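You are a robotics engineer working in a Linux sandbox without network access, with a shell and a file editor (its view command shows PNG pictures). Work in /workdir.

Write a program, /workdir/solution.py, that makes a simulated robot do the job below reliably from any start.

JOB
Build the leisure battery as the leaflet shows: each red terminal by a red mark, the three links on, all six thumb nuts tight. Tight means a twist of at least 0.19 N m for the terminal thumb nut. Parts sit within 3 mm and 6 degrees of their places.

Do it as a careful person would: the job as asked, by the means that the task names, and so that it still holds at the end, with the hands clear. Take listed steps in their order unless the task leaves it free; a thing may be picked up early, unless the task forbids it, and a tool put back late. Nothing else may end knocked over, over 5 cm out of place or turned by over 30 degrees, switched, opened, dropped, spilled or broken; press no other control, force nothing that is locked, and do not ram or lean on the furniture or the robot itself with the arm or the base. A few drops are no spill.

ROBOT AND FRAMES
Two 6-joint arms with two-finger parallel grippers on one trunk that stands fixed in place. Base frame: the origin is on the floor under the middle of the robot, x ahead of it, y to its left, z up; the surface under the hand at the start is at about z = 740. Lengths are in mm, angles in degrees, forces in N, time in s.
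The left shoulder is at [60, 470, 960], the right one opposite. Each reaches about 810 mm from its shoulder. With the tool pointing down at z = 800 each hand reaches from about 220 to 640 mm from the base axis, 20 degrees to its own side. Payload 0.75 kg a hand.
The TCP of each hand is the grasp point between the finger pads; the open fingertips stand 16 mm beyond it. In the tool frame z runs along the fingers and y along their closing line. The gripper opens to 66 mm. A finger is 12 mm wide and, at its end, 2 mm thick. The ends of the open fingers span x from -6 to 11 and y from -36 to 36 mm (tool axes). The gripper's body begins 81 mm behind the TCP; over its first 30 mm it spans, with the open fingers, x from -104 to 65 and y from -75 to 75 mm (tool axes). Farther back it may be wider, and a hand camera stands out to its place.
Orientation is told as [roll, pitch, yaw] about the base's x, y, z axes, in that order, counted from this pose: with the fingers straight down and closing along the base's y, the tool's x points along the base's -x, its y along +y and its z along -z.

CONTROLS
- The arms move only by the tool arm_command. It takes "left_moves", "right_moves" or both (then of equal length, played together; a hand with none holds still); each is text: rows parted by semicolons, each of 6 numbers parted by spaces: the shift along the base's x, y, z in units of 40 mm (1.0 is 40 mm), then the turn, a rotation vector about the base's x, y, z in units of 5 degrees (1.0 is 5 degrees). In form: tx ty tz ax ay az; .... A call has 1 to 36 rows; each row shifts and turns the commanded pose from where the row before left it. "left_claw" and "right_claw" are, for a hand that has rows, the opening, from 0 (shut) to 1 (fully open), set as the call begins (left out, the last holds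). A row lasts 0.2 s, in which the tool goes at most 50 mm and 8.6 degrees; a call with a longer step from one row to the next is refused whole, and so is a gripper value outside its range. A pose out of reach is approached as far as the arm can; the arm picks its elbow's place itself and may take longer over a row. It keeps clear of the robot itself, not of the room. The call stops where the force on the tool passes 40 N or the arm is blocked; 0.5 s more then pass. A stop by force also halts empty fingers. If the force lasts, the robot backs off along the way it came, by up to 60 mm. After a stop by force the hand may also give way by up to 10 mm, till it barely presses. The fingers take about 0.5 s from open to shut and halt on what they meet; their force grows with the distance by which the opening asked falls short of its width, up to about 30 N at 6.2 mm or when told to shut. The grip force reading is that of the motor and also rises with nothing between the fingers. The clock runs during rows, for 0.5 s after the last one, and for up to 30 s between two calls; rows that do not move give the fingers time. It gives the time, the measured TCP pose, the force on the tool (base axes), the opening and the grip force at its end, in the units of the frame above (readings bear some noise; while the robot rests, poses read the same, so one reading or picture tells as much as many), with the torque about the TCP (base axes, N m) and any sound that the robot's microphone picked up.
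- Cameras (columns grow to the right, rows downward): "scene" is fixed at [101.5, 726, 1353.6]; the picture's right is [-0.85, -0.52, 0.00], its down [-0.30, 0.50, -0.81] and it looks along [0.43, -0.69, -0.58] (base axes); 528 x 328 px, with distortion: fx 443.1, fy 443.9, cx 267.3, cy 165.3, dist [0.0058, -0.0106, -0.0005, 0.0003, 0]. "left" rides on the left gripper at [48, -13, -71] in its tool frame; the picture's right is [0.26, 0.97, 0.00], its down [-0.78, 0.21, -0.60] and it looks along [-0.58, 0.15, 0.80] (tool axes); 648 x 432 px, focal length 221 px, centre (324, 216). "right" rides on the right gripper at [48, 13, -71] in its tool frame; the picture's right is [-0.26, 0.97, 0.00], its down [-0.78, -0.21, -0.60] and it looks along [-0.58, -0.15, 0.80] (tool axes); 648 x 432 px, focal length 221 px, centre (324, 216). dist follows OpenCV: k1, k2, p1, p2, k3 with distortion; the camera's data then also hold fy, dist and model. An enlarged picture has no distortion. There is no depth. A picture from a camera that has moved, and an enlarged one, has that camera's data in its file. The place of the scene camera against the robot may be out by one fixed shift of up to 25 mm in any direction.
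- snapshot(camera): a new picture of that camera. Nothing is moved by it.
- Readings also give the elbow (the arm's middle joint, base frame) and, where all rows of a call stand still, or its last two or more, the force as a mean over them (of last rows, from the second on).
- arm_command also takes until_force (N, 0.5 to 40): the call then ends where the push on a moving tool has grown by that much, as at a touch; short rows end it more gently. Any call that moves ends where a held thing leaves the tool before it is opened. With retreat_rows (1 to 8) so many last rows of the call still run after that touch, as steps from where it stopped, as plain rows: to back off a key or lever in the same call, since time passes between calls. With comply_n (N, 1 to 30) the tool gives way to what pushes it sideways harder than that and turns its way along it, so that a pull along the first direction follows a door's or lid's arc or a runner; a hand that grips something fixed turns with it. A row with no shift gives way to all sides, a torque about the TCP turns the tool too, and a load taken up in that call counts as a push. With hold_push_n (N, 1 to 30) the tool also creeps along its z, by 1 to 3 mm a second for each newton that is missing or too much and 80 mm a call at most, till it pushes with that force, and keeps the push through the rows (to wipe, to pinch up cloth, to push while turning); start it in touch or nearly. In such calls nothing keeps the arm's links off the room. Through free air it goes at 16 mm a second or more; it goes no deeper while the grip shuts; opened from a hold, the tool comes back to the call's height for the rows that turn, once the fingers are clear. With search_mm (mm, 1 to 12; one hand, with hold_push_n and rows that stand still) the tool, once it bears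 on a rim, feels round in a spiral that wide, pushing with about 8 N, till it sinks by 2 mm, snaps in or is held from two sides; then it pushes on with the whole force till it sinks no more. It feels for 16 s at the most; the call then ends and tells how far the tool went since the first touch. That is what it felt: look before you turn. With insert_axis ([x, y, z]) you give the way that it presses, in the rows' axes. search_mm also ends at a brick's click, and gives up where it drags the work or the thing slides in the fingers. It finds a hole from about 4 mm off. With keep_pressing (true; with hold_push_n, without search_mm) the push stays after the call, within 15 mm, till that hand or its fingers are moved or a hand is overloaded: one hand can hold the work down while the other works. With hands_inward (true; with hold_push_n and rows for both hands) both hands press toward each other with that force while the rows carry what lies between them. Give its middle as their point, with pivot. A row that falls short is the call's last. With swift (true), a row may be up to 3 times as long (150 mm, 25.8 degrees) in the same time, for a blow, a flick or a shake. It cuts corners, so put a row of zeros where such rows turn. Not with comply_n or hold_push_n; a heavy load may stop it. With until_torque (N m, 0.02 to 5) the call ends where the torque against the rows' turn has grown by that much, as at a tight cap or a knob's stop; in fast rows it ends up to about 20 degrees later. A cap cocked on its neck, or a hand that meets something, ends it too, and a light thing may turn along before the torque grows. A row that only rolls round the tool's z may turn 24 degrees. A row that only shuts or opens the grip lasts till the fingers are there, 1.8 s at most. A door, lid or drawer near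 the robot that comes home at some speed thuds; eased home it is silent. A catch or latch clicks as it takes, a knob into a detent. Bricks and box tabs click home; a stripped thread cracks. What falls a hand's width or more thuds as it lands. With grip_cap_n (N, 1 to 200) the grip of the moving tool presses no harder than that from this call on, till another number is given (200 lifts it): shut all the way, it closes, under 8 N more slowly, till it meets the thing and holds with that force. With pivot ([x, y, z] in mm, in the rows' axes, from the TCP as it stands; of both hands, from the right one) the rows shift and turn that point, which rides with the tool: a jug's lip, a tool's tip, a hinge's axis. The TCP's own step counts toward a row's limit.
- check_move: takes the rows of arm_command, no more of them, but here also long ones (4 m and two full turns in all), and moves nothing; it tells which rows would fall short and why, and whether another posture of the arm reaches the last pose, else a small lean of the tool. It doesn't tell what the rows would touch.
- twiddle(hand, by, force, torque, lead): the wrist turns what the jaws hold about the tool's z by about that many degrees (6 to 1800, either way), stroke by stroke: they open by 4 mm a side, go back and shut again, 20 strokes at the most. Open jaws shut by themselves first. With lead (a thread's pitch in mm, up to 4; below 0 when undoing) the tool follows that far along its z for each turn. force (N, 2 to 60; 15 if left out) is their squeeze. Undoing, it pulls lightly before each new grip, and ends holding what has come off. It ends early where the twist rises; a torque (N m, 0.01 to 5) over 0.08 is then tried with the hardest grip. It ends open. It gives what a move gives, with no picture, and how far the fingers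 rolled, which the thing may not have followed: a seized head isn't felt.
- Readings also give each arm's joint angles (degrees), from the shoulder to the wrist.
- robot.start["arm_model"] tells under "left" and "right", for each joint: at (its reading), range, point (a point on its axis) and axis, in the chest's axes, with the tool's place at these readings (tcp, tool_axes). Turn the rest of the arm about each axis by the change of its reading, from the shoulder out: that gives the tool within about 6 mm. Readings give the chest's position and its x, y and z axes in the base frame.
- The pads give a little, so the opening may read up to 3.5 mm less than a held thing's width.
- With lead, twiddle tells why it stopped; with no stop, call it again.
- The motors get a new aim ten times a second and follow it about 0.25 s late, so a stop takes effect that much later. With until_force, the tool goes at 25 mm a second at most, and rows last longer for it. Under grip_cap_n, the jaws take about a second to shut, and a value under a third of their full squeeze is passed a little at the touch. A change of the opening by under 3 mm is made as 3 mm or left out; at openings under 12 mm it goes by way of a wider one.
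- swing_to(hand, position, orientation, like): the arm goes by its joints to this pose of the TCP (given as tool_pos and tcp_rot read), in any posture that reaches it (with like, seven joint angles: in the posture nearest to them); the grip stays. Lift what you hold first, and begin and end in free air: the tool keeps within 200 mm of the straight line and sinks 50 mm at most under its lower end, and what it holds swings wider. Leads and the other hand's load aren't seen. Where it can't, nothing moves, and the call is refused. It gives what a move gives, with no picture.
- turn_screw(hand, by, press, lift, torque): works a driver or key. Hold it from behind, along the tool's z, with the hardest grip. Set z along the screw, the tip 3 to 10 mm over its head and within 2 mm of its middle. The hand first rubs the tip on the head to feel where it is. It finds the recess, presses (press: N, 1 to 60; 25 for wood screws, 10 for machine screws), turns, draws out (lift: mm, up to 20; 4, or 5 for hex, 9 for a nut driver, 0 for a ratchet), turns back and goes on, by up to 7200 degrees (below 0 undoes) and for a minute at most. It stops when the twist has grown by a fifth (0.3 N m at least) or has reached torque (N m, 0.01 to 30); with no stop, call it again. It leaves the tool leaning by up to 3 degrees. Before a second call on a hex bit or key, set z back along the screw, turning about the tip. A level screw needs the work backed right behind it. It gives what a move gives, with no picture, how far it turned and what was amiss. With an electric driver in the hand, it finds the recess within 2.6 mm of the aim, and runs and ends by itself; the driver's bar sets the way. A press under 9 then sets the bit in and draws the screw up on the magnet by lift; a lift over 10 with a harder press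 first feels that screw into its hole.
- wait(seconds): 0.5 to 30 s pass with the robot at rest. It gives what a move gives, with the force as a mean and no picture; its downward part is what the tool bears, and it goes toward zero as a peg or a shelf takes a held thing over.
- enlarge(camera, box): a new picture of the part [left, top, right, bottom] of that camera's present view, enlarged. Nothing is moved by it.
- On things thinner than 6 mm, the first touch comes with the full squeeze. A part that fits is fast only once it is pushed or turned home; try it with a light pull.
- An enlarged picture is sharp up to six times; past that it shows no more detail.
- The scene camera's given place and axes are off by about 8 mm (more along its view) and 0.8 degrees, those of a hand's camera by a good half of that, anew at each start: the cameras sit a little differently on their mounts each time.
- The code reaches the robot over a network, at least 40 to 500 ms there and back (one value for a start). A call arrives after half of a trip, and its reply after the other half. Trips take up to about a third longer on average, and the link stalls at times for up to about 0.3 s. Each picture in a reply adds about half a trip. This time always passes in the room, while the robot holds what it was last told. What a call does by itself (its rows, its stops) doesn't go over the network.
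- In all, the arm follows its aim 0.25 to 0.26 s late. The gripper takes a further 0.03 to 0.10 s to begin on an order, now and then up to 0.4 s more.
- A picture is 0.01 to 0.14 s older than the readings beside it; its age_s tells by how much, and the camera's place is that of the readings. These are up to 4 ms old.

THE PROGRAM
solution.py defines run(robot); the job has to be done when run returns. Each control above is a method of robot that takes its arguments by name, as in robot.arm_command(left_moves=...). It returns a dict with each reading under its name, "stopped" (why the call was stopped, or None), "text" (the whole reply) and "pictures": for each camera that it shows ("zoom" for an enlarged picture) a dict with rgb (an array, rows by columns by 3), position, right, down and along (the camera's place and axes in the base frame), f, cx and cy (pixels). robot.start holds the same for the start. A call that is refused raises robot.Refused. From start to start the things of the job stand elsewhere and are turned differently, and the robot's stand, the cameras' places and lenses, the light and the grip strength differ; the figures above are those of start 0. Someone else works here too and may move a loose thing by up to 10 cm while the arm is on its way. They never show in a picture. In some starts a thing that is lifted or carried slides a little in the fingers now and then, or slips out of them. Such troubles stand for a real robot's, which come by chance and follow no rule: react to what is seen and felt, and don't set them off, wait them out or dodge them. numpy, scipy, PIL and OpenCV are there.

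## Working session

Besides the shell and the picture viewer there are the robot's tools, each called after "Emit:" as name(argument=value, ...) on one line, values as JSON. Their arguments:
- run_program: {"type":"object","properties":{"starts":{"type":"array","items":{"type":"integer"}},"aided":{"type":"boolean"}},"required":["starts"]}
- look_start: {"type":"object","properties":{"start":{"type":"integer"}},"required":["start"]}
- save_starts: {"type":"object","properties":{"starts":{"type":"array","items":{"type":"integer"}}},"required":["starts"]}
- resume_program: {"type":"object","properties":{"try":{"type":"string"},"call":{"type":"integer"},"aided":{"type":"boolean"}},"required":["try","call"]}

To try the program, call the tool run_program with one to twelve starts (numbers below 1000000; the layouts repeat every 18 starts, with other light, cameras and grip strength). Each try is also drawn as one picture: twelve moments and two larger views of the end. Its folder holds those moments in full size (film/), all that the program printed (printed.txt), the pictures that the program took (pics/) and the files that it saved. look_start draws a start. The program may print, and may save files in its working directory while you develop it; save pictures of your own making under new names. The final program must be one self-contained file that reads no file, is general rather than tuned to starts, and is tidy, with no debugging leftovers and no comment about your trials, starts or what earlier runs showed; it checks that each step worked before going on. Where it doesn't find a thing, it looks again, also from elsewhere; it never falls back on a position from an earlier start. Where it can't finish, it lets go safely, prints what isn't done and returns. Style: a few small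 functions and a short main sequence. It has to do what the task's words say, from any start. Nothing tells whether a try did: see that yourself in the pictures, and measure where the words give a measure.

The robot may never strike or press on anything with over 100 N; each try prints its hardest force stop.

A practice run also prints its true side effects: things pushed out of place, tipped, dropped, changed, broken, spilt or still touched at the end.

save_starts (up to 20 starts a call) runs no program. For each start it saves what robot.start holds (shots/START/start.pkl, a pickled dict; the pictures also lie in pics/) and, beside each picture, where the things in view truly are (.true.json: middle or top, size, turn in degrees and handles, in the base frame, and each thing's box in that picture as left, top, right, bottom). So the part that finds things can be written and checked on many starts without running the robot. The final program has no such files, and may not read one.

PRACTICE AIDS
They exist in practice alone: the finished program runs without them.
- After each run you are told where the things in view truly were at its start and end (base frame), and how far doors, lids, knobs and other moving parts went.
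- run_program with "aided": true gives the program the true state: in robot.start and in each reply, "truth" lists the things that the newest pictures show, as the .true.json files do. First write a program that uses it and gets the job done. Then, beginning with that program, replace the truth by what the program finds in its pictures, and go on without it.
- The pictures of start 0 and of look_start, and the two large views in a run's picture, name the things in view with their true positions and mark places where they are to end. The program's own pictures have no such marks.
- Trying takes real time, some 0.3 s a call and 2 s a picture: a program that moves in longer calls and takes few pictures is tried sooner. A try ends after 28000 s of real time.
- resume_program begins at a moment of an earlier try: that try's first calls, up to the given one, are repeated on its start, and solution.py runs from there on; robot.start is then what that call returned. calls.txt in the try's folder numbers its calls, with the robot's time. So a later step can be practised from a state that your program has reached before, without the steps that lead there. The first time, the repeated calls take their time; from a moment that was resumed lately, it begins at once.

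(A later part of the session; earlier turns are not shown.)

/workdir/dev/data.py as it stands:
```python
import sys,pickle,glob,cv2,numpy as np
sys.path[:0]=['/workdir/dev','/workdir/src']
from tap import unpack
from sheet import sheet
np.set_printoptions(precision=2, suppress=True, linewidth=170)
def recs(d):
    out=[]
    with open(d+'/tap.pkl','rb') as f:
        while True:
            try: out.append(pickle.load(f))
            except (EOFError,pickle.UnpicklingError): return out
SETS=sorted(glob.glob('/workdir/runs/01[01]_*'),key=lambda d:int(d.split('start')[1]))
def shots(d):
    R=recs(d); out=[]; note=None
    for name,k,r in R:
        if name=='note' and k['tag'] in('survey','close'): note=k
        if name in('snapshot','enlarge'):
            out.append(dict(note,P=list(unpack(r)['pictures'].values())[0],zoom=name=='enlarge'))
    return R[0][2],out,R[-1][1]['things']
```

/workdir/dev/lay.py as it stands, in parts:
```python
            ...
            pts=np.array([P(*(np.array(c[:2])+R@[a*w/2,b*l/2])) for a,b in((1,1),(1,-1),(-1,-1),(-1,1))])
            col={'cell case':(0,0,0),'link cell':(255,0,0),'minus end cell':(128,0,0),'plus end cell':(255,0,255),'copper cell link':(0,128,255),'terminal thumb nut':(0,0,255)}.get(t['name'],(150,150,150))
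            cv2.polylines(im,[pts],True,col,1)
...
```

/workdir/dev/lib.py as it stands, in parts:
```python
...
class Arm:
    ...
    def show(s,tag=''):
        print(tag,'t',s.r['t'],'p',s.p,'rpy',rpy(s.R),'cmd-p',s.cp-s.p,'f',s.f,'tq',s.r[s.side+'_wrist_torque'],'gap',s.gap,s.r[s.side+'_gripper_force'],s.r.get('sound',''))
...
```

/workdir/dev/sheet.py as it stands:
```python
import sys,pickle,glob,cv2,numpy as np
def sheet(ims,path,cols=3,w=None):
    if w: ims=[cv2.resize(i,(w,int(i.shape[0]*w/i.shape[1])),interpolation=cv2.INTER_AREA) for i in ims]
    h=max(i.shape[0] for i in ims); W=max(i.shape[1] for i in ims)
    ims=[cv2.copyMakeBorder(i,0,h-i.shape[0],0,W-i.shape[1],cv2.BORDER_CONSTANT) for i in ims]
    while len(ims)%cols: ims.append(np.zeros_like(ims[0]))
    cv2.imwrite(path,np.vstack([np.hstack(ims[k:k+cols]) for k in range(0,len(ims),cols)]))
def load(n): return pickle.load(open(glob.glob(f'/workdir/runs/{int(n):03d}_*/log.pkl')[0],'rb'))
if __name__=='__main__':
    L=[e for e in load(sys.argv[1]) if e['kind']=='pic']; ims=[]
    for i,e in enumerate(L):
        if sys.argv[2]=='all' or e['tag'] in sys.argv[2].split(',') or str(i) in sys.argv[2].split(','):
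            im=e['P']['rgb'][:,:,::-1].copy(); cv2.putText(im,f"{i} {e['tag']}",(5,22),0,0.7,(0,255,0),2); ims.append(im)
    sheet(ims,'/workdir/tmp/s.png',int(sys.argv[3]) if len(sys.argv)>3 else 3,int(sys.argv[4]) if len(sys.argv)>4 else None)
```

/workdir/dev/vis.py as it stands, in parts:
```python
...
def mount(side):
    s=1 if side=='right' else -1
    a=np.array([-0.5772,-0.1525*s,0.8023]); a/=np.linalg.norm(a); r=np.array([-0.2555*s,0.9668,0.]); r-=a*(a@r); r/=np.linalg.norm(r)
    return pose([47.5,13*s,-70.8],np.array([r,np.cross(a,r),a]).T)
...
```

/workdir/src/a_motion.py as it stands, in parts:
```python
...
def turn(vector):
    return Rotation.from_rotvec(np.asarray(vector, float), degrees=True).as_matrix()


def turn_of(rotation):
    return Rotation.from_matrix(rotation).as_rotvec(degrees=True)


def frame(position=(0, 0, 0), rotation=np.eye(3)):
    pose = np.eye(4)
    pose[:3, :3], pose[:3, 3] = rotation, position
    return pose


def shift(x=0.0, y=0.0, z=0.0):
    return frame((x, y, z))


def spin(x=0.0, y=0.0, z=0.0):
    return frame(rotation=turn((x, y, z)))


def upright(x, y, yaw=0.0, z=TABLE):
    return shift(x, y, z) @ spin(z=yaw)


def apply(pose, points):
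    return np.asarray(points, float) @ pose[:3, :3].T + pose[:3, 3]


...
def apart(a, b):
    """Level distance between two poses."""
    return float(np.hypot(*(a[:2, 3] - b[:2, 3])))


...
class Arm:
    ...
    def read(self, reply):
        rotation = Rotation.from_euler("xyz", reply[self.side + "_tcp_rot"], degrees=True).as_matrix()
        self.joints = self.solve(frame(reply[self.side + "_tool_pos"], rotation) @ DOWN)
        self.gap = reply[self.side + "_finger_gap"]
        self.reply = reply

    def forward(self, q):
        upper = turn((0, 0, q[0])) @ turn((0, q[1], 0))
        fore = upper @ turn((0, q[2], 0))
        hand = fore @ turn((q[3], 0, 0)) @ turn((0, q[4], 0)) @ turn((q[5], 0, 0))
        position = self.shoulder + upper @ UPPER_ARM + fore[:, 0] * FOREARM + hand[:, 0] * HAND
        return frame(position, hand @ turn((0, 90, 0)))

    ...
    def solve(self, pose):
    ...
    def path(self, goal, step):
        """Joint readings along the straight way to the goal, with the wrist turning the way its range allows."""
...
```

View /workdir/tmp/s.png

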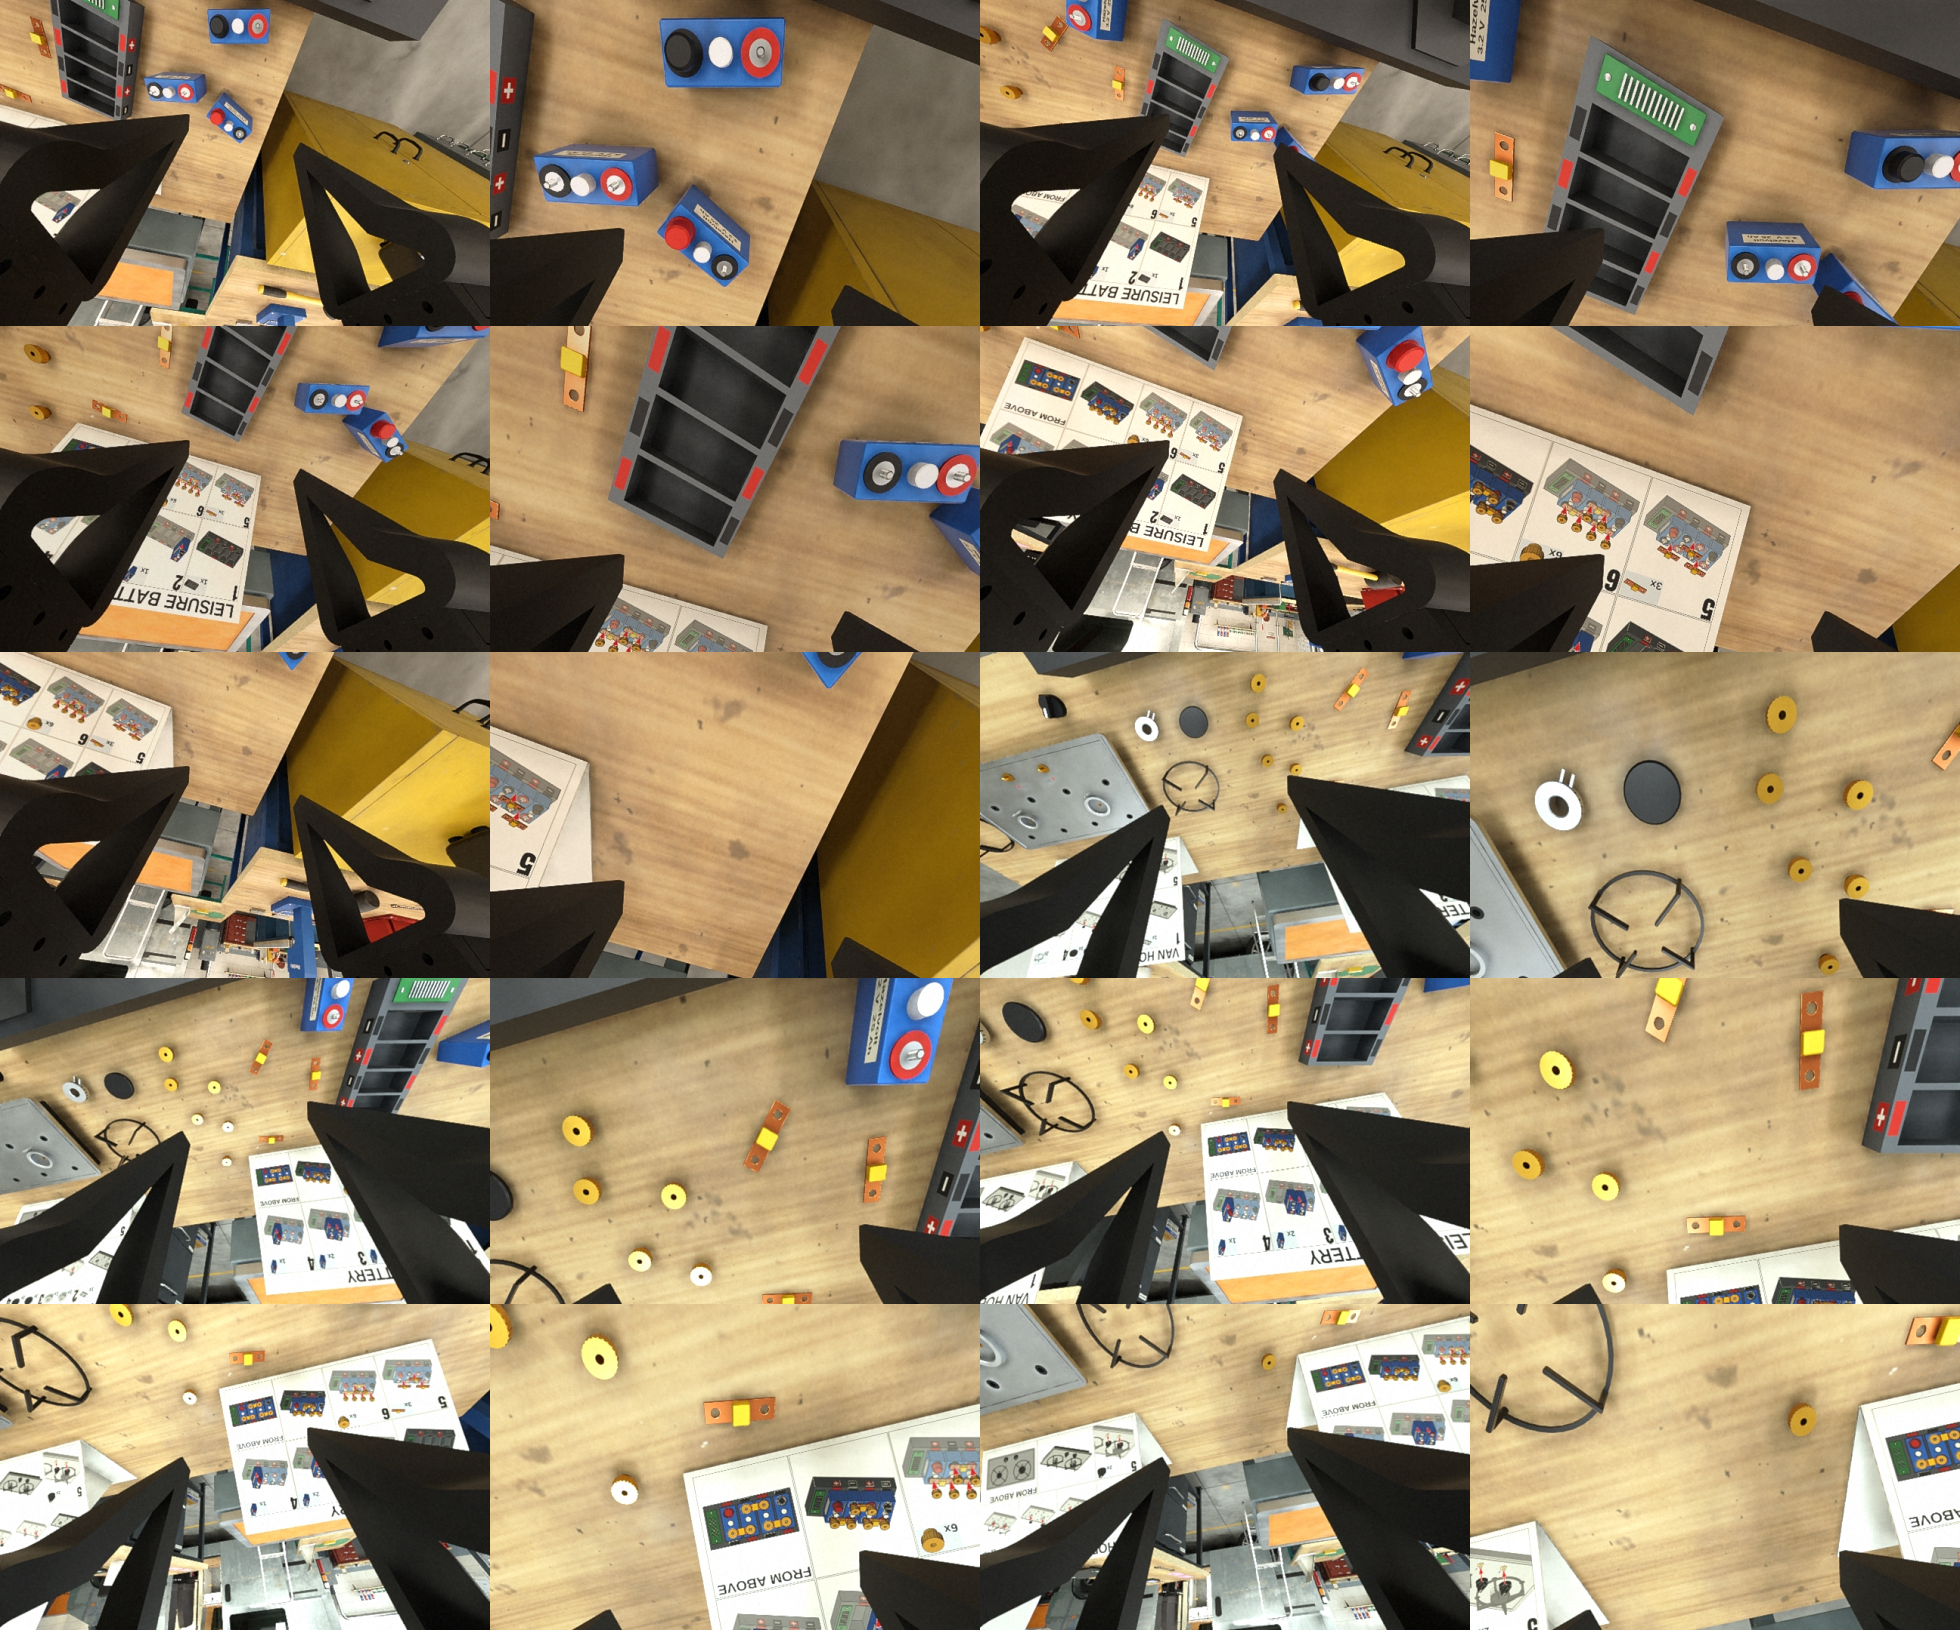

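```bash
cd /workdir; cat > src/b_shapes.py <<'E'


# ---------------------------------------------------------------- shapes of the parts

TINTS = {"light": (1 / 3, 1 / 3, 1 / 3), "red": (1, -0.5, -0.5), "blue": (-1, 0, 1), "green": (-0.5, 1, -0.5),
         "yellow": (0.2, 0.8, -1), "white": (0, 0, 1), "any": (0, 0, 0)}
TINTS.update({"not " + name: tuple(-v for v in weights) for name, weights in list(TINTS.items())})
BAY_X = (-87.0, -41.0, 5.0, 51.0)
RIM, FLOOR, CELL_TOP, STUD_Y = 40.0, 3.0, 80.0, 28.0


def line(a, b, inward, tint, count, skyline=False):
    """Edge samples as rows: point, direction, inward normal, what the inside has more of, skyline-only flag."""
    a, b = np.array(a, float), np.array(b, float)
    along = (b - a) / np.linalg.norm(b - a)
    return [np.r_[a + (b - a) * s, along, inward, TINTS[tint], skyline] for s in (np.arange(count) + 1) / (count + 1)]


def oblong(x, y, z, size, tint, counts, skyline=False):
    w, l = size[0] / 2, size[1] / 2
    return [row for s in (-1, 1) for row in
            line((x - w, y + s * l, z), (x + w, y + s * l, z), (0, -s, 0), tint, counts[0], skyline)
            + line((x + s * w, y - l, z), (x + s * w, y + l, z), (-s, 0, 0), tint, counts[1], skyline)]


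def circle(x, y, z, radius, tint, count, skyline=False):
    angles = np.arange(count) * 2 * np.pi / count
    return [np.r_[x + radius * c, y + radius * s, z, -s, c, 0, -c, -s, 0, TINTS[tint], skyline]
            for c, s in zip(np.cos(angles), np.sin(angles))]


def block(x, y, size, low, high):
    return [x - size[0] / 2, y - size[1] / 2, low], [x + size[0] / 2, y + size[1] / 2, high]


class Shape:
    """Edges to fit, blocks that hide what is behind them, and a key patch (place, tint, radius) to spot it by."""

    def __init__(self, name, edges, blocks=(), key=None, turns=360):
        self.name, self.key, self.turns = name, key, turns
        self.edges, self.blocks = np.array(edges), np.array(blocks, float).reshape(-1, 2, 3)


def case_shape():
    edges = oblong(0, 0, RIM, (228, 118), "blue", (18, 9), True) + oblong(95, 0, RIM + 3, (28, 90), "green", (4, 12))
    for bay, x in enumerate(BAY_X):
        red = STUD_SIDE[bay]
        edges += oblong(x, 0, RIM, (41.2, 91.2), "not light", (4, 8))
        edges += oblong(x, 52.5 * red, RIM, (26, 9), "red", (5, 2))
        edges += oblong(x, -52.5 * red, RIM, (26, 9), "not light", (3, 1))
    blocks = [block(0, 0, (228, 118), 0, RIM), block(95, 0, (14, 50), RIM, 49)]
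    return Shape("case", edges, blocks, ((95, 0, RIM + 3), "green", 30))


def cell_shape(name, cap):
    """A cell with its red terminal at +y; cap is the side (+1, -1 or 0) whose terminal is capped."""
    edges = oblong(0, 0, CELL_TOP - 1.5, (39.8, 89.8), "blue", (7, 16), True) + circle(0, 0, 95, 8, "light", 24, True)
    blocks = [block(0, 0, (40, 90), 0, CELL_TOP - 1.5), block(0, 0, (15, 15), 0, 95)]
    for side, tint in ((1, "red"), (-1, "not white")):
        y = STUD_Y * side
        if side == cap:
            edges += circle(0, y, 101, 12, tint, 32, True)
            blocks += [block(0, y, (23, 23), 0, 101)]
        else:
            edges += circle(0, y, 83, 14, tint, 32) + circle(0, y, 83, 8, "white", 20)
            blocks += [block(0, y, (6, 6), 0, 98)]
    return Shape(name, edges, blocks, ((0, STUD_Y, 101 if cap == 1 else 83), "red", 14))


def link_shape():
    edges = oblong(0, 0, 3, (66, 18), "any", (18, 5)) + oblong(0, 0, 12.5, (16, 18), "yellow", (6, 6), True)
    edges += circle(-23, 0, 3, 4.2, "any", 14) + circle(23, 0, 3, 4.2, "any", 14)
    return Shape("link", edges, [block(0, 0, (66, 18), 0, 3), block(0, 0, (17, 20), 0, 12.5)],
                 ((0, 0, 13), "yellow", 9), 180)


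def nut_shape():
    edges = circle(0, 0, 22, 12.2, "any", 40) + circle(0, 0, 22, 3.2, "not light", 20)
    return Shape("nut", edges, [block(0, 0, (24, 24), 0, 22)], ((0, 0, 22), "not light", 3.2), 1)


def finger_shape(gap):
    edges = []
    for s in (1, -1):
        y = gap / 2 - 0.06
        near, outer, far = (8.5, s * y, 16), (8.5, s * (y + 1.64), 16), (-1.45, s * y, 16)
        edges += line(near, far, (0, 0.7 * s, -0.7), "not light", 6) + line(near, outer, -UP, "not light", 1)
        edges += line(outer, (13.65, s * (y + 13.22), -10), (-1, 0, 0), "not light", 14)
        edges += line(far, (-10.6, s * (y + 2.49), -10), (0, s, 0), "not light", 14)
    return Shape("fingers", edges)


STUD_SIDE = (1, -1, 1, -1)
CASE, LINK, NUT = case_shape(), link_shape(), nut_shape()
MINUS_CELL, LINK_CELL, PLUS_CELL = cell_shape("minus cell", -1), cell_shape("link cell", 0), cell_shape("plus cell", 1)
CELLS = (MINUS_CELL, LINK_CELL, PLUS_CELL)
FINGER = np.array([(9.5, -0.7, 17), (9.5, 3, 17), (-2.5, -0.7, 17), (-2.5, 3, 17), (15, 14, -10), (-12, 2, -10),
                   (23, 38, -52), (23, 5, -52), (-32, 5, -60), (-32, 45, -60)])
E
cat > src/c_vision.py <<'E'


# ---------------------------------------------------------------- seeing

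class View:
    """A picture of a hand camera, with the joint readings at which it was taken."""

    def __init__(self, arm, picture):
        self.arm, self.gap, self.bias = arm, arm.gap, arm.bias.copy()
        self.rgb = cv2.GaussianBlur(np.asarray(picture["rgb"], np.float32) / 255, (0, 0), 0.7)
        self.f, self.centre = picture["f"], np.array([picture["cx"], picture["cy"]]) - 0.5
        axes = np.array([picture["right"], picture["down"], picture["along"]]).T
        camera = frame(picture["position"], Rotation.from_matrix(axes).as_matrix())
        self.joints = arm.solve(camera @ inv(arm.told_mount))
        self.refresh()

    def refresh(self):
        """Takes in the present camera mount and joint bias."""
        self.tool = self.arm.forward(self.joints + self.bias)
        self.camera = self.tool @ self.arm.mount
        self.to_camera = inv(self.camera)
        self.clear = np.zeros(self.rgb.shape[:2], np.uint8)
        self.clear[3:-3, 3:-3] = 1
        for s in (1, -1):
            corners = self.pixels(apply(self.tool, (FINGER + (0, self.gap / 2, 0)) * (1, s, 1)))
            cv2.fillConvexPoly(self.clear, cv2.convexHull(np.round(corners).astype(np.int32)), 0)

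    def pixels(self, points):
        p = apply(self.to_camera, points)
        return p[..., :2] / np.maximum(p[..., 2:], 1.0) * self.f + self.centre

    def sample(self, image, pixels):
        flat = np.clip(pixels, -5, 5000).reshape(-1, pixels.shape[-2], 2).astype(np.float32)
        values = cv2.remap(image, flat, None, cv2.INTER_LINEAR)
        return values.reshape(pixels.shape[:-1] + image.shape[2:])

    def hidden(self, points, things):
        """Which points lie behind the blocks of the things, given as (shape, pose)."""
        hit = np.zeros(len(points), bool)
        for shape, pose in things:
            start, eye = apply(inv(pose), points)[:, None], apply(inv(pose), self.camera[:3, 3])
            a = (shape.blocks[:, 0] + 0.05 - start) / (eye - start + 1e-9)
            b = (shape.blocks[:, 1] - 0.05 - start) / (eye - start + 1e-9)
            enter, leave = np.minimum(a, b).max(2), np.maximum(a, b).min(2)
            hit |= ((leave > np.maximum(enter, 0)) & (enter < 1)).any(1)
        return hit

    def visible(self, shape, pose, others=()):
        points, inward = apply(pose, shape.edges[:, :3]), shape.edges[:, 6:9] @ pose[:3, :3].T
        rays = self.camera[:3, 3] - points
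        far_side = (rays * inward).sum(1) > 0.02 * np.linalg.norm(rays, axis=1)
        seen = (self.sample(self.clear, self.pixels(points)) > 0) & (far_side | (shape.edges[:, 12] == 0))
        return seen & ~self.hidden(points, [(shape, pose), *others]) & (rays @ pose[:3, 2] > 0)

    def from_above(self, image, height, corner, size, grain=1.0):
        """The picture laid out on a level plane: rows run along x, columns along y."""
        plane = np.array([[0, grain, corner[0]], [grain, 0, corner[1]], [0, 0, height], [0, 0, 1]])
        lens = np.array([[self.f, 0, self.centre[0]], [0, self.f, self.centre[1]], [0, 0, 1]])
        warp = lens @ self.to_camera[:3] @ plane
        laid = cv2.warpPerspective(image, warp, size[::-1], flags=cv2.INTER_LINEAR | cv2.WARP_INVERSE_MAP)
        rows, columns = np.ogrid[:size[0], :size[1]]
        laid[warp[2, 0] * columns + warp[2, 1] * rows + warp[2, 2] < 10] = 0
        return laid


def contrast(change, tints):
    """How strongly a colour change across each edge agrees with what the edge should show."""
    return np.where(tints.any(-1), (change * tints).sum(-1), np.linalg.norm(change, axis=-1) * 0.6)


def seek_edges(view, edges, pose, reach):
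    """Looks across each edge, reach mm either way. Gives found pixels, normals, offsets and strengths."""
    at, ahead, inside = (view.pixels(apply(pose, edges[:, :3] + d))
                         for d in (0, 0.1 * edges[:, 3:6], 0.1 * edges[:, 6:9]))
    normal = (ahead - at)[:, ::-1] * (1, -1)
    normal /= np.linalg.norm(normal, axis=1, keepdims=True) + 1e-9
    scale = ((inside - at) * normal).sum(1) * 10
    normal *= np.sign(scale)[:, None]
    step = np.maximum(0.5, reach * abs(scale) / 5)
    ticks = np.arange(-8, 9)
    colours = view.sample(view.rgb, at[:, None] + (normal * step[:, None])[:, None] * ticks[:, None])
    strength = contrast(colours[:, 4:] + colours[:, 3:-1] - colours[:, 1:-3] - colours[:, :-4], edges[:, None, 9:12]) / 2
    best = np.argmax((strength * np.exp(-0.5 * (ticks[2:-2] / 5) ** 2))[:, 1:-1], axis=1) + 1
    a, b, c = (strength[np.arange(len(best)), best + k] for k in (-1, 0, 1))
    offset = (best - 6 + np.clip(0.5 * (a - c) / np.minimum(a - 2 * b + c, -1e-9), -1, 1)) * step
    return at + normal * offset[:, None], normal, offset / step, b


def settle(view, edges, pose, reach, prior):
    """Moves the pose so that the edges lie on those in the picture; prior gives further residuals and slopes."""
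    found, normal, _, strength = seek_edges(view, edges, pose, reach)
    for _ in range(4):
        points = apply(pose, edges[:, :3])
        p = apply(view.to_camera, points)
        miss = ((view.pixels(points) - found) * normal).sum(1)
        push = np.c_[normal, -(normal * p[:, :2]).sum(1) / p[:, 2]] * view.f / p[:, 2:] @ view.to_camera[:3, :3]
        slopes = np.c_[push, np.radians(np.cross(points - pose[:3, 3], push))]
        spread = np.maximum(0.4, reach * view.f / p[:, 2] / 3)
        weight = (strength > 0.02) / (1 + (miss / spread) ** 2) / (2 * spread) ** 2
        extra, extra_slopes = prior(pose)
        matrix = slopes.T * weight @ slopes + extra_slopes.T @ extra_slopes + 1e-3 * np.eye(6)
        change = -np.linalg.solve(matrix, slopes.T @ (weight * miss) + extra_slopes.T @ extra)
        pose = frame(pose[:3, 3] + change[:3], turn(change[3:]) @ pose[:3, :3])
    return pose


def standing(view, guess, lean=2.5, height=8.0):
    """Prior: the thing stands on the same plane as the guess, within what the arm's bias may be off."""
    wrist, axis = apply(view.tool, (0, 0, -HAND)), guess[:3, 2]

    def prior(pose):
        up, lever = pose[:3, 2], wrist - pose[:3, 3]
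        tip = np.degrees(np.cross(axis, up))
        slopes = np.zeros((4, 6))
        slopes[:3, 3:] = (np.eye(3) - np.outer(axis, axis)) / lean
        slopes[3] = np.r_[-up, np.radians(np.cross(up, lever))] / height
        return np.r_[tip / lean, (up @ lever - axis @ (wrist - guess[:3, 3])) / height], slopes
    return prior


def match(view, shape, pose, others=()):
    """The share of the edges in view that the picture bears out, and how many are in view."""
    edges = shape.edges[view.visible(shape, pose, others)]
    if len(edges) < 12:
        return 0.0, len(edges)
    _, _, offset, strength = seek_edges(view, edges, pose, 1.0)
    return float(np.mean((abs(offset) < 1.8) & (strength > 0.03))), len(edges)


def fit(view, shape, pose, prior, reaches=(4, 2.5, 1.5, 0.8), others=()):
    for reach in reaches:
        edges = shape.edges[view.visible(shape, pose, others)]
        if len(edges) < 12:
            break
        pose = settle(view, edges, pose, reach, prior)
    return pose


def rough_scores(view, edges, poses, width):
    """For many poses at once: how well the colours on both sides of the edges agree with the shape."""
    sides = [view.pixels(np.einsum("nij,kj->nki", poses[:, :3, :3], edges[:, :3] + s * width * edges[:, 6:9])
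                         + poses[:, None, :3, 3]) for s in (1, -1)]
    seen = (view.sample(view.clear, sides[0]) > 0) & (view.sample(view.clear, sides[1]) > 0)
    agreement = contrast(view.sample(view.rgb, sides[0]) - view.sample(view.rgb, sides[1]), edges[:, 9:12])
    return (np.clip(agreement, -0.1, 0.25) * seen).sum(1) / (seen.sum(1) + 0.2 * len(edges))


def seeds(view, shape, corner, size):
    """Places where the key patch of the shape seems to be, the likeliest first."""
    (_, _, height), tint, radius = shape.key
    grain = radius / 4
    cells = tuple(int(s / grain) for s in size)
    laid = view.from_above(view.rgb @ np.float32(TINTS[tint]), TABLE + height, corner, cells, grain)
    seen = view.from_above(view.clear, TABLE + height, corner, cells, grain).astype(np.float32)
    inner, outer = (cv2.GaussianBlur(laid * seen, (0, 0), s) / (cv2.GaussianBlur(seen, (0, 0), s) + 1e-3)
                    for s in (2.5, 6))
    response = (inner - outer) * seen
    peaks = np.argwhere((response == ndimage.maximum_filter(response, 9)) & (response > 0.025))
    return [corner + p * grain for p in sorted(peaks, key=lambda p: -response[tuple(p)])[:30]]


def spot(view, shape, corner=(130, -650), size=(650, 1350), others=()):
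    """All things of that shape that stand on the table in the view: (share of edges matched, pose)."""
    key, found = np.array(shape.key[0], float), []
    width = float(np.clip(shape.key[2] / 5, 1.5, 4))
    nudges = [(x * width, y * width) for x in (0, -1, 1) for y in (0, -1, 1)]
    tries = np.array([shift(*n) @ spin(z=yaw) @ shift(*-key[:2]) for yaw in range(0, shape.turns, 5) for n in nudges])
    for seed in seeds(view, shape, np.array(corner, float), size):
        poses = upright(*seed) @ tries
        scores = rough_scores(view, shape.edges[::2], poses, width)
        if scores.max() < 0.03:
            continue
        guess = poses[np.argmax(scores)]
        pose = fit(view, shape, guess, standing(view, guess), np.array([2.5, 1.6, 1, 0.6, 0.4]) * width, others)
        found.append((*match(view, shape, pose, others), pose, scores.max()))
    return found


def calibrate(arm, views):
    """Finds where the camera sits on the hand from the outline of the fingertips in pictures of one framing."""
    view = views[0]
    kept, view.rgb = view.rgb, np.max([v.rgb for v in views], axis=0)
    view.clear[:] = 1
    edges, start = finger_shape(view.gap).edges, view.tool
    offsets = np.mgrid[-13:14:1.3, -10:11:1.3, -18:19:2.5].reshape(3, -1).T
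    poses = np.array([view.camera @ frame(d) @ inv(arm.mount) for d in offsets])
    pose = poses[np.argmax(rough_scores(view, edges, poses, 0.9))]

    def prior(guess):
        return turn_of(guess[:3, :3] @ start[:3, :3].T) / 0.4, np.c_[np.zeros((3, 3)), np.eye(3) / 0.4]
    for reach in (1.5, 1.0, 0.6, 0.4):
        pose = settle(view, edges, pose, reach, prior)
    share = np.mean(abs(seek_edges(view, edges, pose, 0.5)[2]) < 2)
    arm.mount, view.rgb = inv(pose) @ view.camera, kept
    return share
E
cat > dev/mk.py <<'E'
import glob
src="".join(open(f).read() for f in sorted(glob.glob('/workdir/src/[a-z]_*.py')))
open('/workdir/dev/main.py','w').write(src)
E
python3 dev/mk.py
cat >> dev/data.py <<'E'
from main import *
import time
class Fake:
    def __init__(s,start): s.start=start
NAMES={'cell case':CASE,'minus end cell':MINUS_CELL,'link cell':LINK_CELL,'plus end cell':PLUS_CELL,'copper cell link':LINK,'terminal thumb nut':NUT}
def views(d,verbose=False):
    st,S,T=shots(d); arms={s:Arm(Fake(st),s) for s in('left','right')}
    for s in S: s['v']=View(arms[s['side']],s['P'])
    for side,A in arms.items():
        q=calibrate(A,[s['v'] for s in S if s['side']==side and s['zoom'] and s['tag']=='survey'])
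        if verbose: print(d[-8:],side,'%.2f'%q,A.mount[:3,3]-A.told_mount[:3,3],turn_of(A.mount[:3,:3]@A.told_mount[:3,:3].T))
    for s in S: s['v'].refresh()
    return arms,S,[(NAMES[t['name']],upright(*t['centre'][:2],t['yaw'])) for t in T if t['name'] in NAMES]
def paint(v,items=(),k=1,others=(),mask=False,text=None):
    im=np.clip(v.rgb[:,:,::-1]*255,0,255).astype(np.uint8)
    if mask: im[v.clear==0]=im[v.clear==0]//2+np.array([60,0,60],np.uint8)
    im=cv2.resize(im,None,fx=k,fy=k,interpolation=cv2.INTER_CUBIC)
    for shape,pose,*lab in items:
        e=shape.edges[v.visible(shape,pose,others)]
        if not len(e): continue
        _,_,off,st=seek_edges(v,e,pose,1.0); U=v.pixels(apply(pose,e[:,:3]))
        for u,o,s in zip(U,off,st):
            cv2.circle(im,tuple(np.round(((u+0.5)*k-0.5)*4).astype(int).tolist()),4,(0,255,0) if abs(o)<1.8 and s>0.03 else (255,0,255),-1,cv2.LINE_AA,2)
        if lab: cv2.putText(im,lab[0],tuple((U.mean(0)*k+10).astype(int).tolist()),0,0.5,(255,0,0),1)
    if text: cv2.putText(im,text,(4,18),0,0.6,(0,0,0),3); cv2.putText(im,text,(4,18),0,0.6,(0,255,255),1)
    return im
E
python3 - <<'E'
import sys; sys.path.insert(0,'/workdir/dev')
from data import *
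ims=[]
for d in SETS:
    t=time.time(); arms,S,T=views(d,True)
    ims+=[paint(S[i]['v'],mask=True) for i in (2,12)]
print(time.time()-t)
sheet(ims[:8],'/workdir/tmp/s.png',4,490)
E
```

```text
0_start1 left 0.67 [ 0.87 -1.62  3.04] [ 0.18  0.06 -0.29]
0_start1 right 0.74 [ 1.41  1.17 -0.52] [-0.25  0.02  0.36]
1_start3 left 0.76 [-1.81  2.24  4.67] [-0.08  0.08  0.19]
1_start3 right 0.56 [ 6.46 -0.03  2.99] [-0.03 -0.08  0.07]
1_start5 left 0.84 [-2.25  3.35  0.49] [ 0.21 -0.01 -0.4 ]
1_start5 right 0.77 [-2.69  1.52  1.89] [-0.24  0.15  0.51]
0_start6 left 0.80 [ 1.25  0.6  -2.05] [ 0.09 -0.13 -0.34]
0_start6 right 0.56 [ 0.31 -0.55 10.91] [ 0.07  0.05 -0.15]
1_start7 left 0.89 [-7.9   0.46  1.69] [ 0.09  0.01 -0.34]
1_start7 right 0.84 [ 0.46  0.01 -4.39] [ 0.14  0.19 -0.04]
_start11 left 0.76 [ 2.5  -0.6  -2.83] [ 0.11  0.13 -0.2 ]
_start11 right 0.70 [ 2.88  0.96 -0.45] [0.03 0.01 0.05]
_start12 left 0.77 [0.38 3.25 0.28] [ 0.1  -0.02 -0.39]
_start12 right 0.77 [-4.59  0.38  5.53] [-0.01  0.25  0.1 ]
_start13 left 0.83 [-1.4   3.38  0.46] [ 0.14  0.12 -0.23]
_start13 right 0.86 [ 0.11  4.06 -5.5 ] [-0.18 -0.21  0.35]
_start15 left 0.64 [1.68 3.81 5.52] [ 0.19  0.11 -0.31]
_start15 right 0.87 [-6.03 -2.68  2.94] [0.01 0.04 0.35]
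1.7412009239196777
```

View /workdir/tmp/s.png

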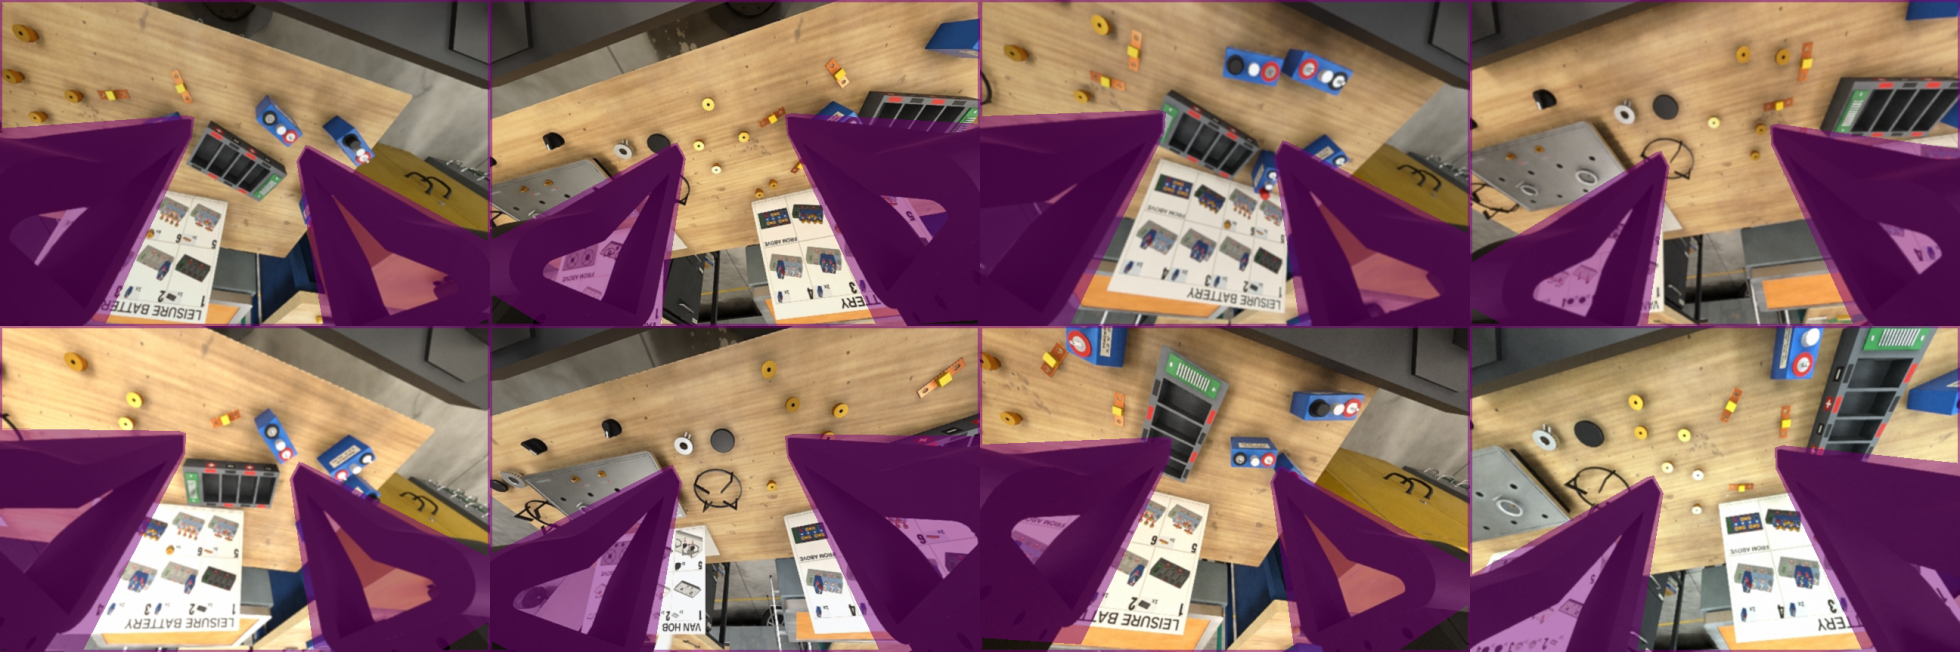

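```bash
cd /workdir; sed -i "s/if s\['side'\]==side and s\['zoom'\] and s\['tag'\]=='survey'/if s['side']==side and not s['zoom'] and s['tag']=='survey'/" dev/data.py; python3 - <<'E'
import sys; sys.path.insert(0,'/workdir/dev')
from data import *
ims=[]; stats={}
for d in SETS[:5]:
    arms,S,T=views(d,True); t=time.time()
    for i,s in enumerate(S):
        if s['tag']!='survey' or i%10>5: continue
        v=s['v']; items=[]
        for sh in (CASE,*CELLS,LINK,NUT):
            for q,n,pose,sc in spot(v,sh):
                near=min([apart(pose,p) for s2,p in T if s2 is sh])
                stats.setdefault(sh.name,[]).append((near,q,n/len(sh.edges),sc,s['zoom']))
                if q>0.55 and n>0.4*len(sh.edges): items.append((sh,pose,'%s %.2f'%(sh.name[0],q)))
        if d==SETS[1]: ims.append(paint(v,items))
    print(time.time()-t)
for k,a in stats.items():
    a=np.array(a); a=a[a[:,2]>0.4]
    print(k); 
    for z in(0,1):
        b=a[a[:,4]==z]
        print('  near',np.histogram(b[b[:,0]<35,1],np.arange(0,1.11,.1))[0],' far',np.histogram(b[b[:,0]>=35,1],np.arange(0,1.11,.1))[0])
sheet(ims,'/workdir/tmp/s.png',3)
E
```

```text
0_start1 left 1.00 [ 0.74 -1.59  3.39] [ 0.15  0.1  -0.26]
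0_start1 right 1.00 [ 1.44  1.06 -0.43] [-0.28  0.    0.33]
49.68513011932373
1_start3 left 0.99 [-1.98  2.29  5.35] [-0.05  0.11  0.18]
1_start3 right 1.00 [ 6.3  -0.08  3.64] [-0.05 -0.07  0.08]
47.02252531051636
1_start5 left 1.00 [-2.36  3.49  0.94] [ 0.24  0.01 -0.36]
1_start5 right 1.00 [-2.65  1.45  1.99] [-0.26  0.11  0.49]
51.85524392127991
0_start6 left 1.00 [ 1.22  0.67 -1.76] [ 0.1  -0.13 -0.32]
0_start6 right 1.00 [ 0.16 -0.67 11.22] [ 0.04  0.13 -0.19]
49.41610860824585
1_start7 left 1.00 [-7.93  0.62  1.96] [ 0.14  0.02 -0.29]
1_start7 right 1.00 [ 0.36  0.02 -3.88] [ 0.15  0.18 -0.03]
48.638097047805786
case
  near [ 0  2  1  1  3  1  1  0  0 14  0]  far [0 5 1 2 0 0 0 0 0 0 0]
  near [3 0 0 1 1 1 0 0 0 4 0]  far [4 1 0 0 1 0 0 0 0 0 0]
minus cell
  near [1 8 6 1 0 0 2 0 2 3 0]  far [ 13 152 161  83  24   5   1   8  10   2   1]
  near [6 4 2 1 0 0 0 0 4 0 0]  far [ 64 113  25   6   1   0   2   9   8   0   0]
link cell
  near [ 0 17 11 18 10  0  1  1  2 17  2]  far [  3 113 139  70  25   4   3   7   3   0   0]
  near [ 5 11  7 13  2  0  0  2 13  5  0]  far [ 67 100  21  19   5   3   2   3   3   0   0]
plus cell
  near [0 1 3 3 0 3 1 0 4 4 0]  far [  7 107 147 119  55  28   7   7  10   2   0]
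  near [0 2 1 0 1 1 0 0 0 1 0]  far [ 52 107  34  11  21   8   2   9   2   0   0]
link
  near [ 0  0  2  0  0  1  3  8 13 20  6]  far [  9 118 247 202 126  41   8   2   0   0   0]
  near [ 0  4  0  0  1  0  1  3  9 12  4]  far [ 72 301 177  37   6   4   0   0   0   0   0]
nut
  near [ 0  0  1  2  4  2  0  1  7 32 43]  far [  2  50 244 219 178  95   9   1   0   0   0]
  near [ 1 10 20 13  2  7  5  5 10 21 14]  far [ 30 236 371 108  30   2   0   0   0   0   0]
```

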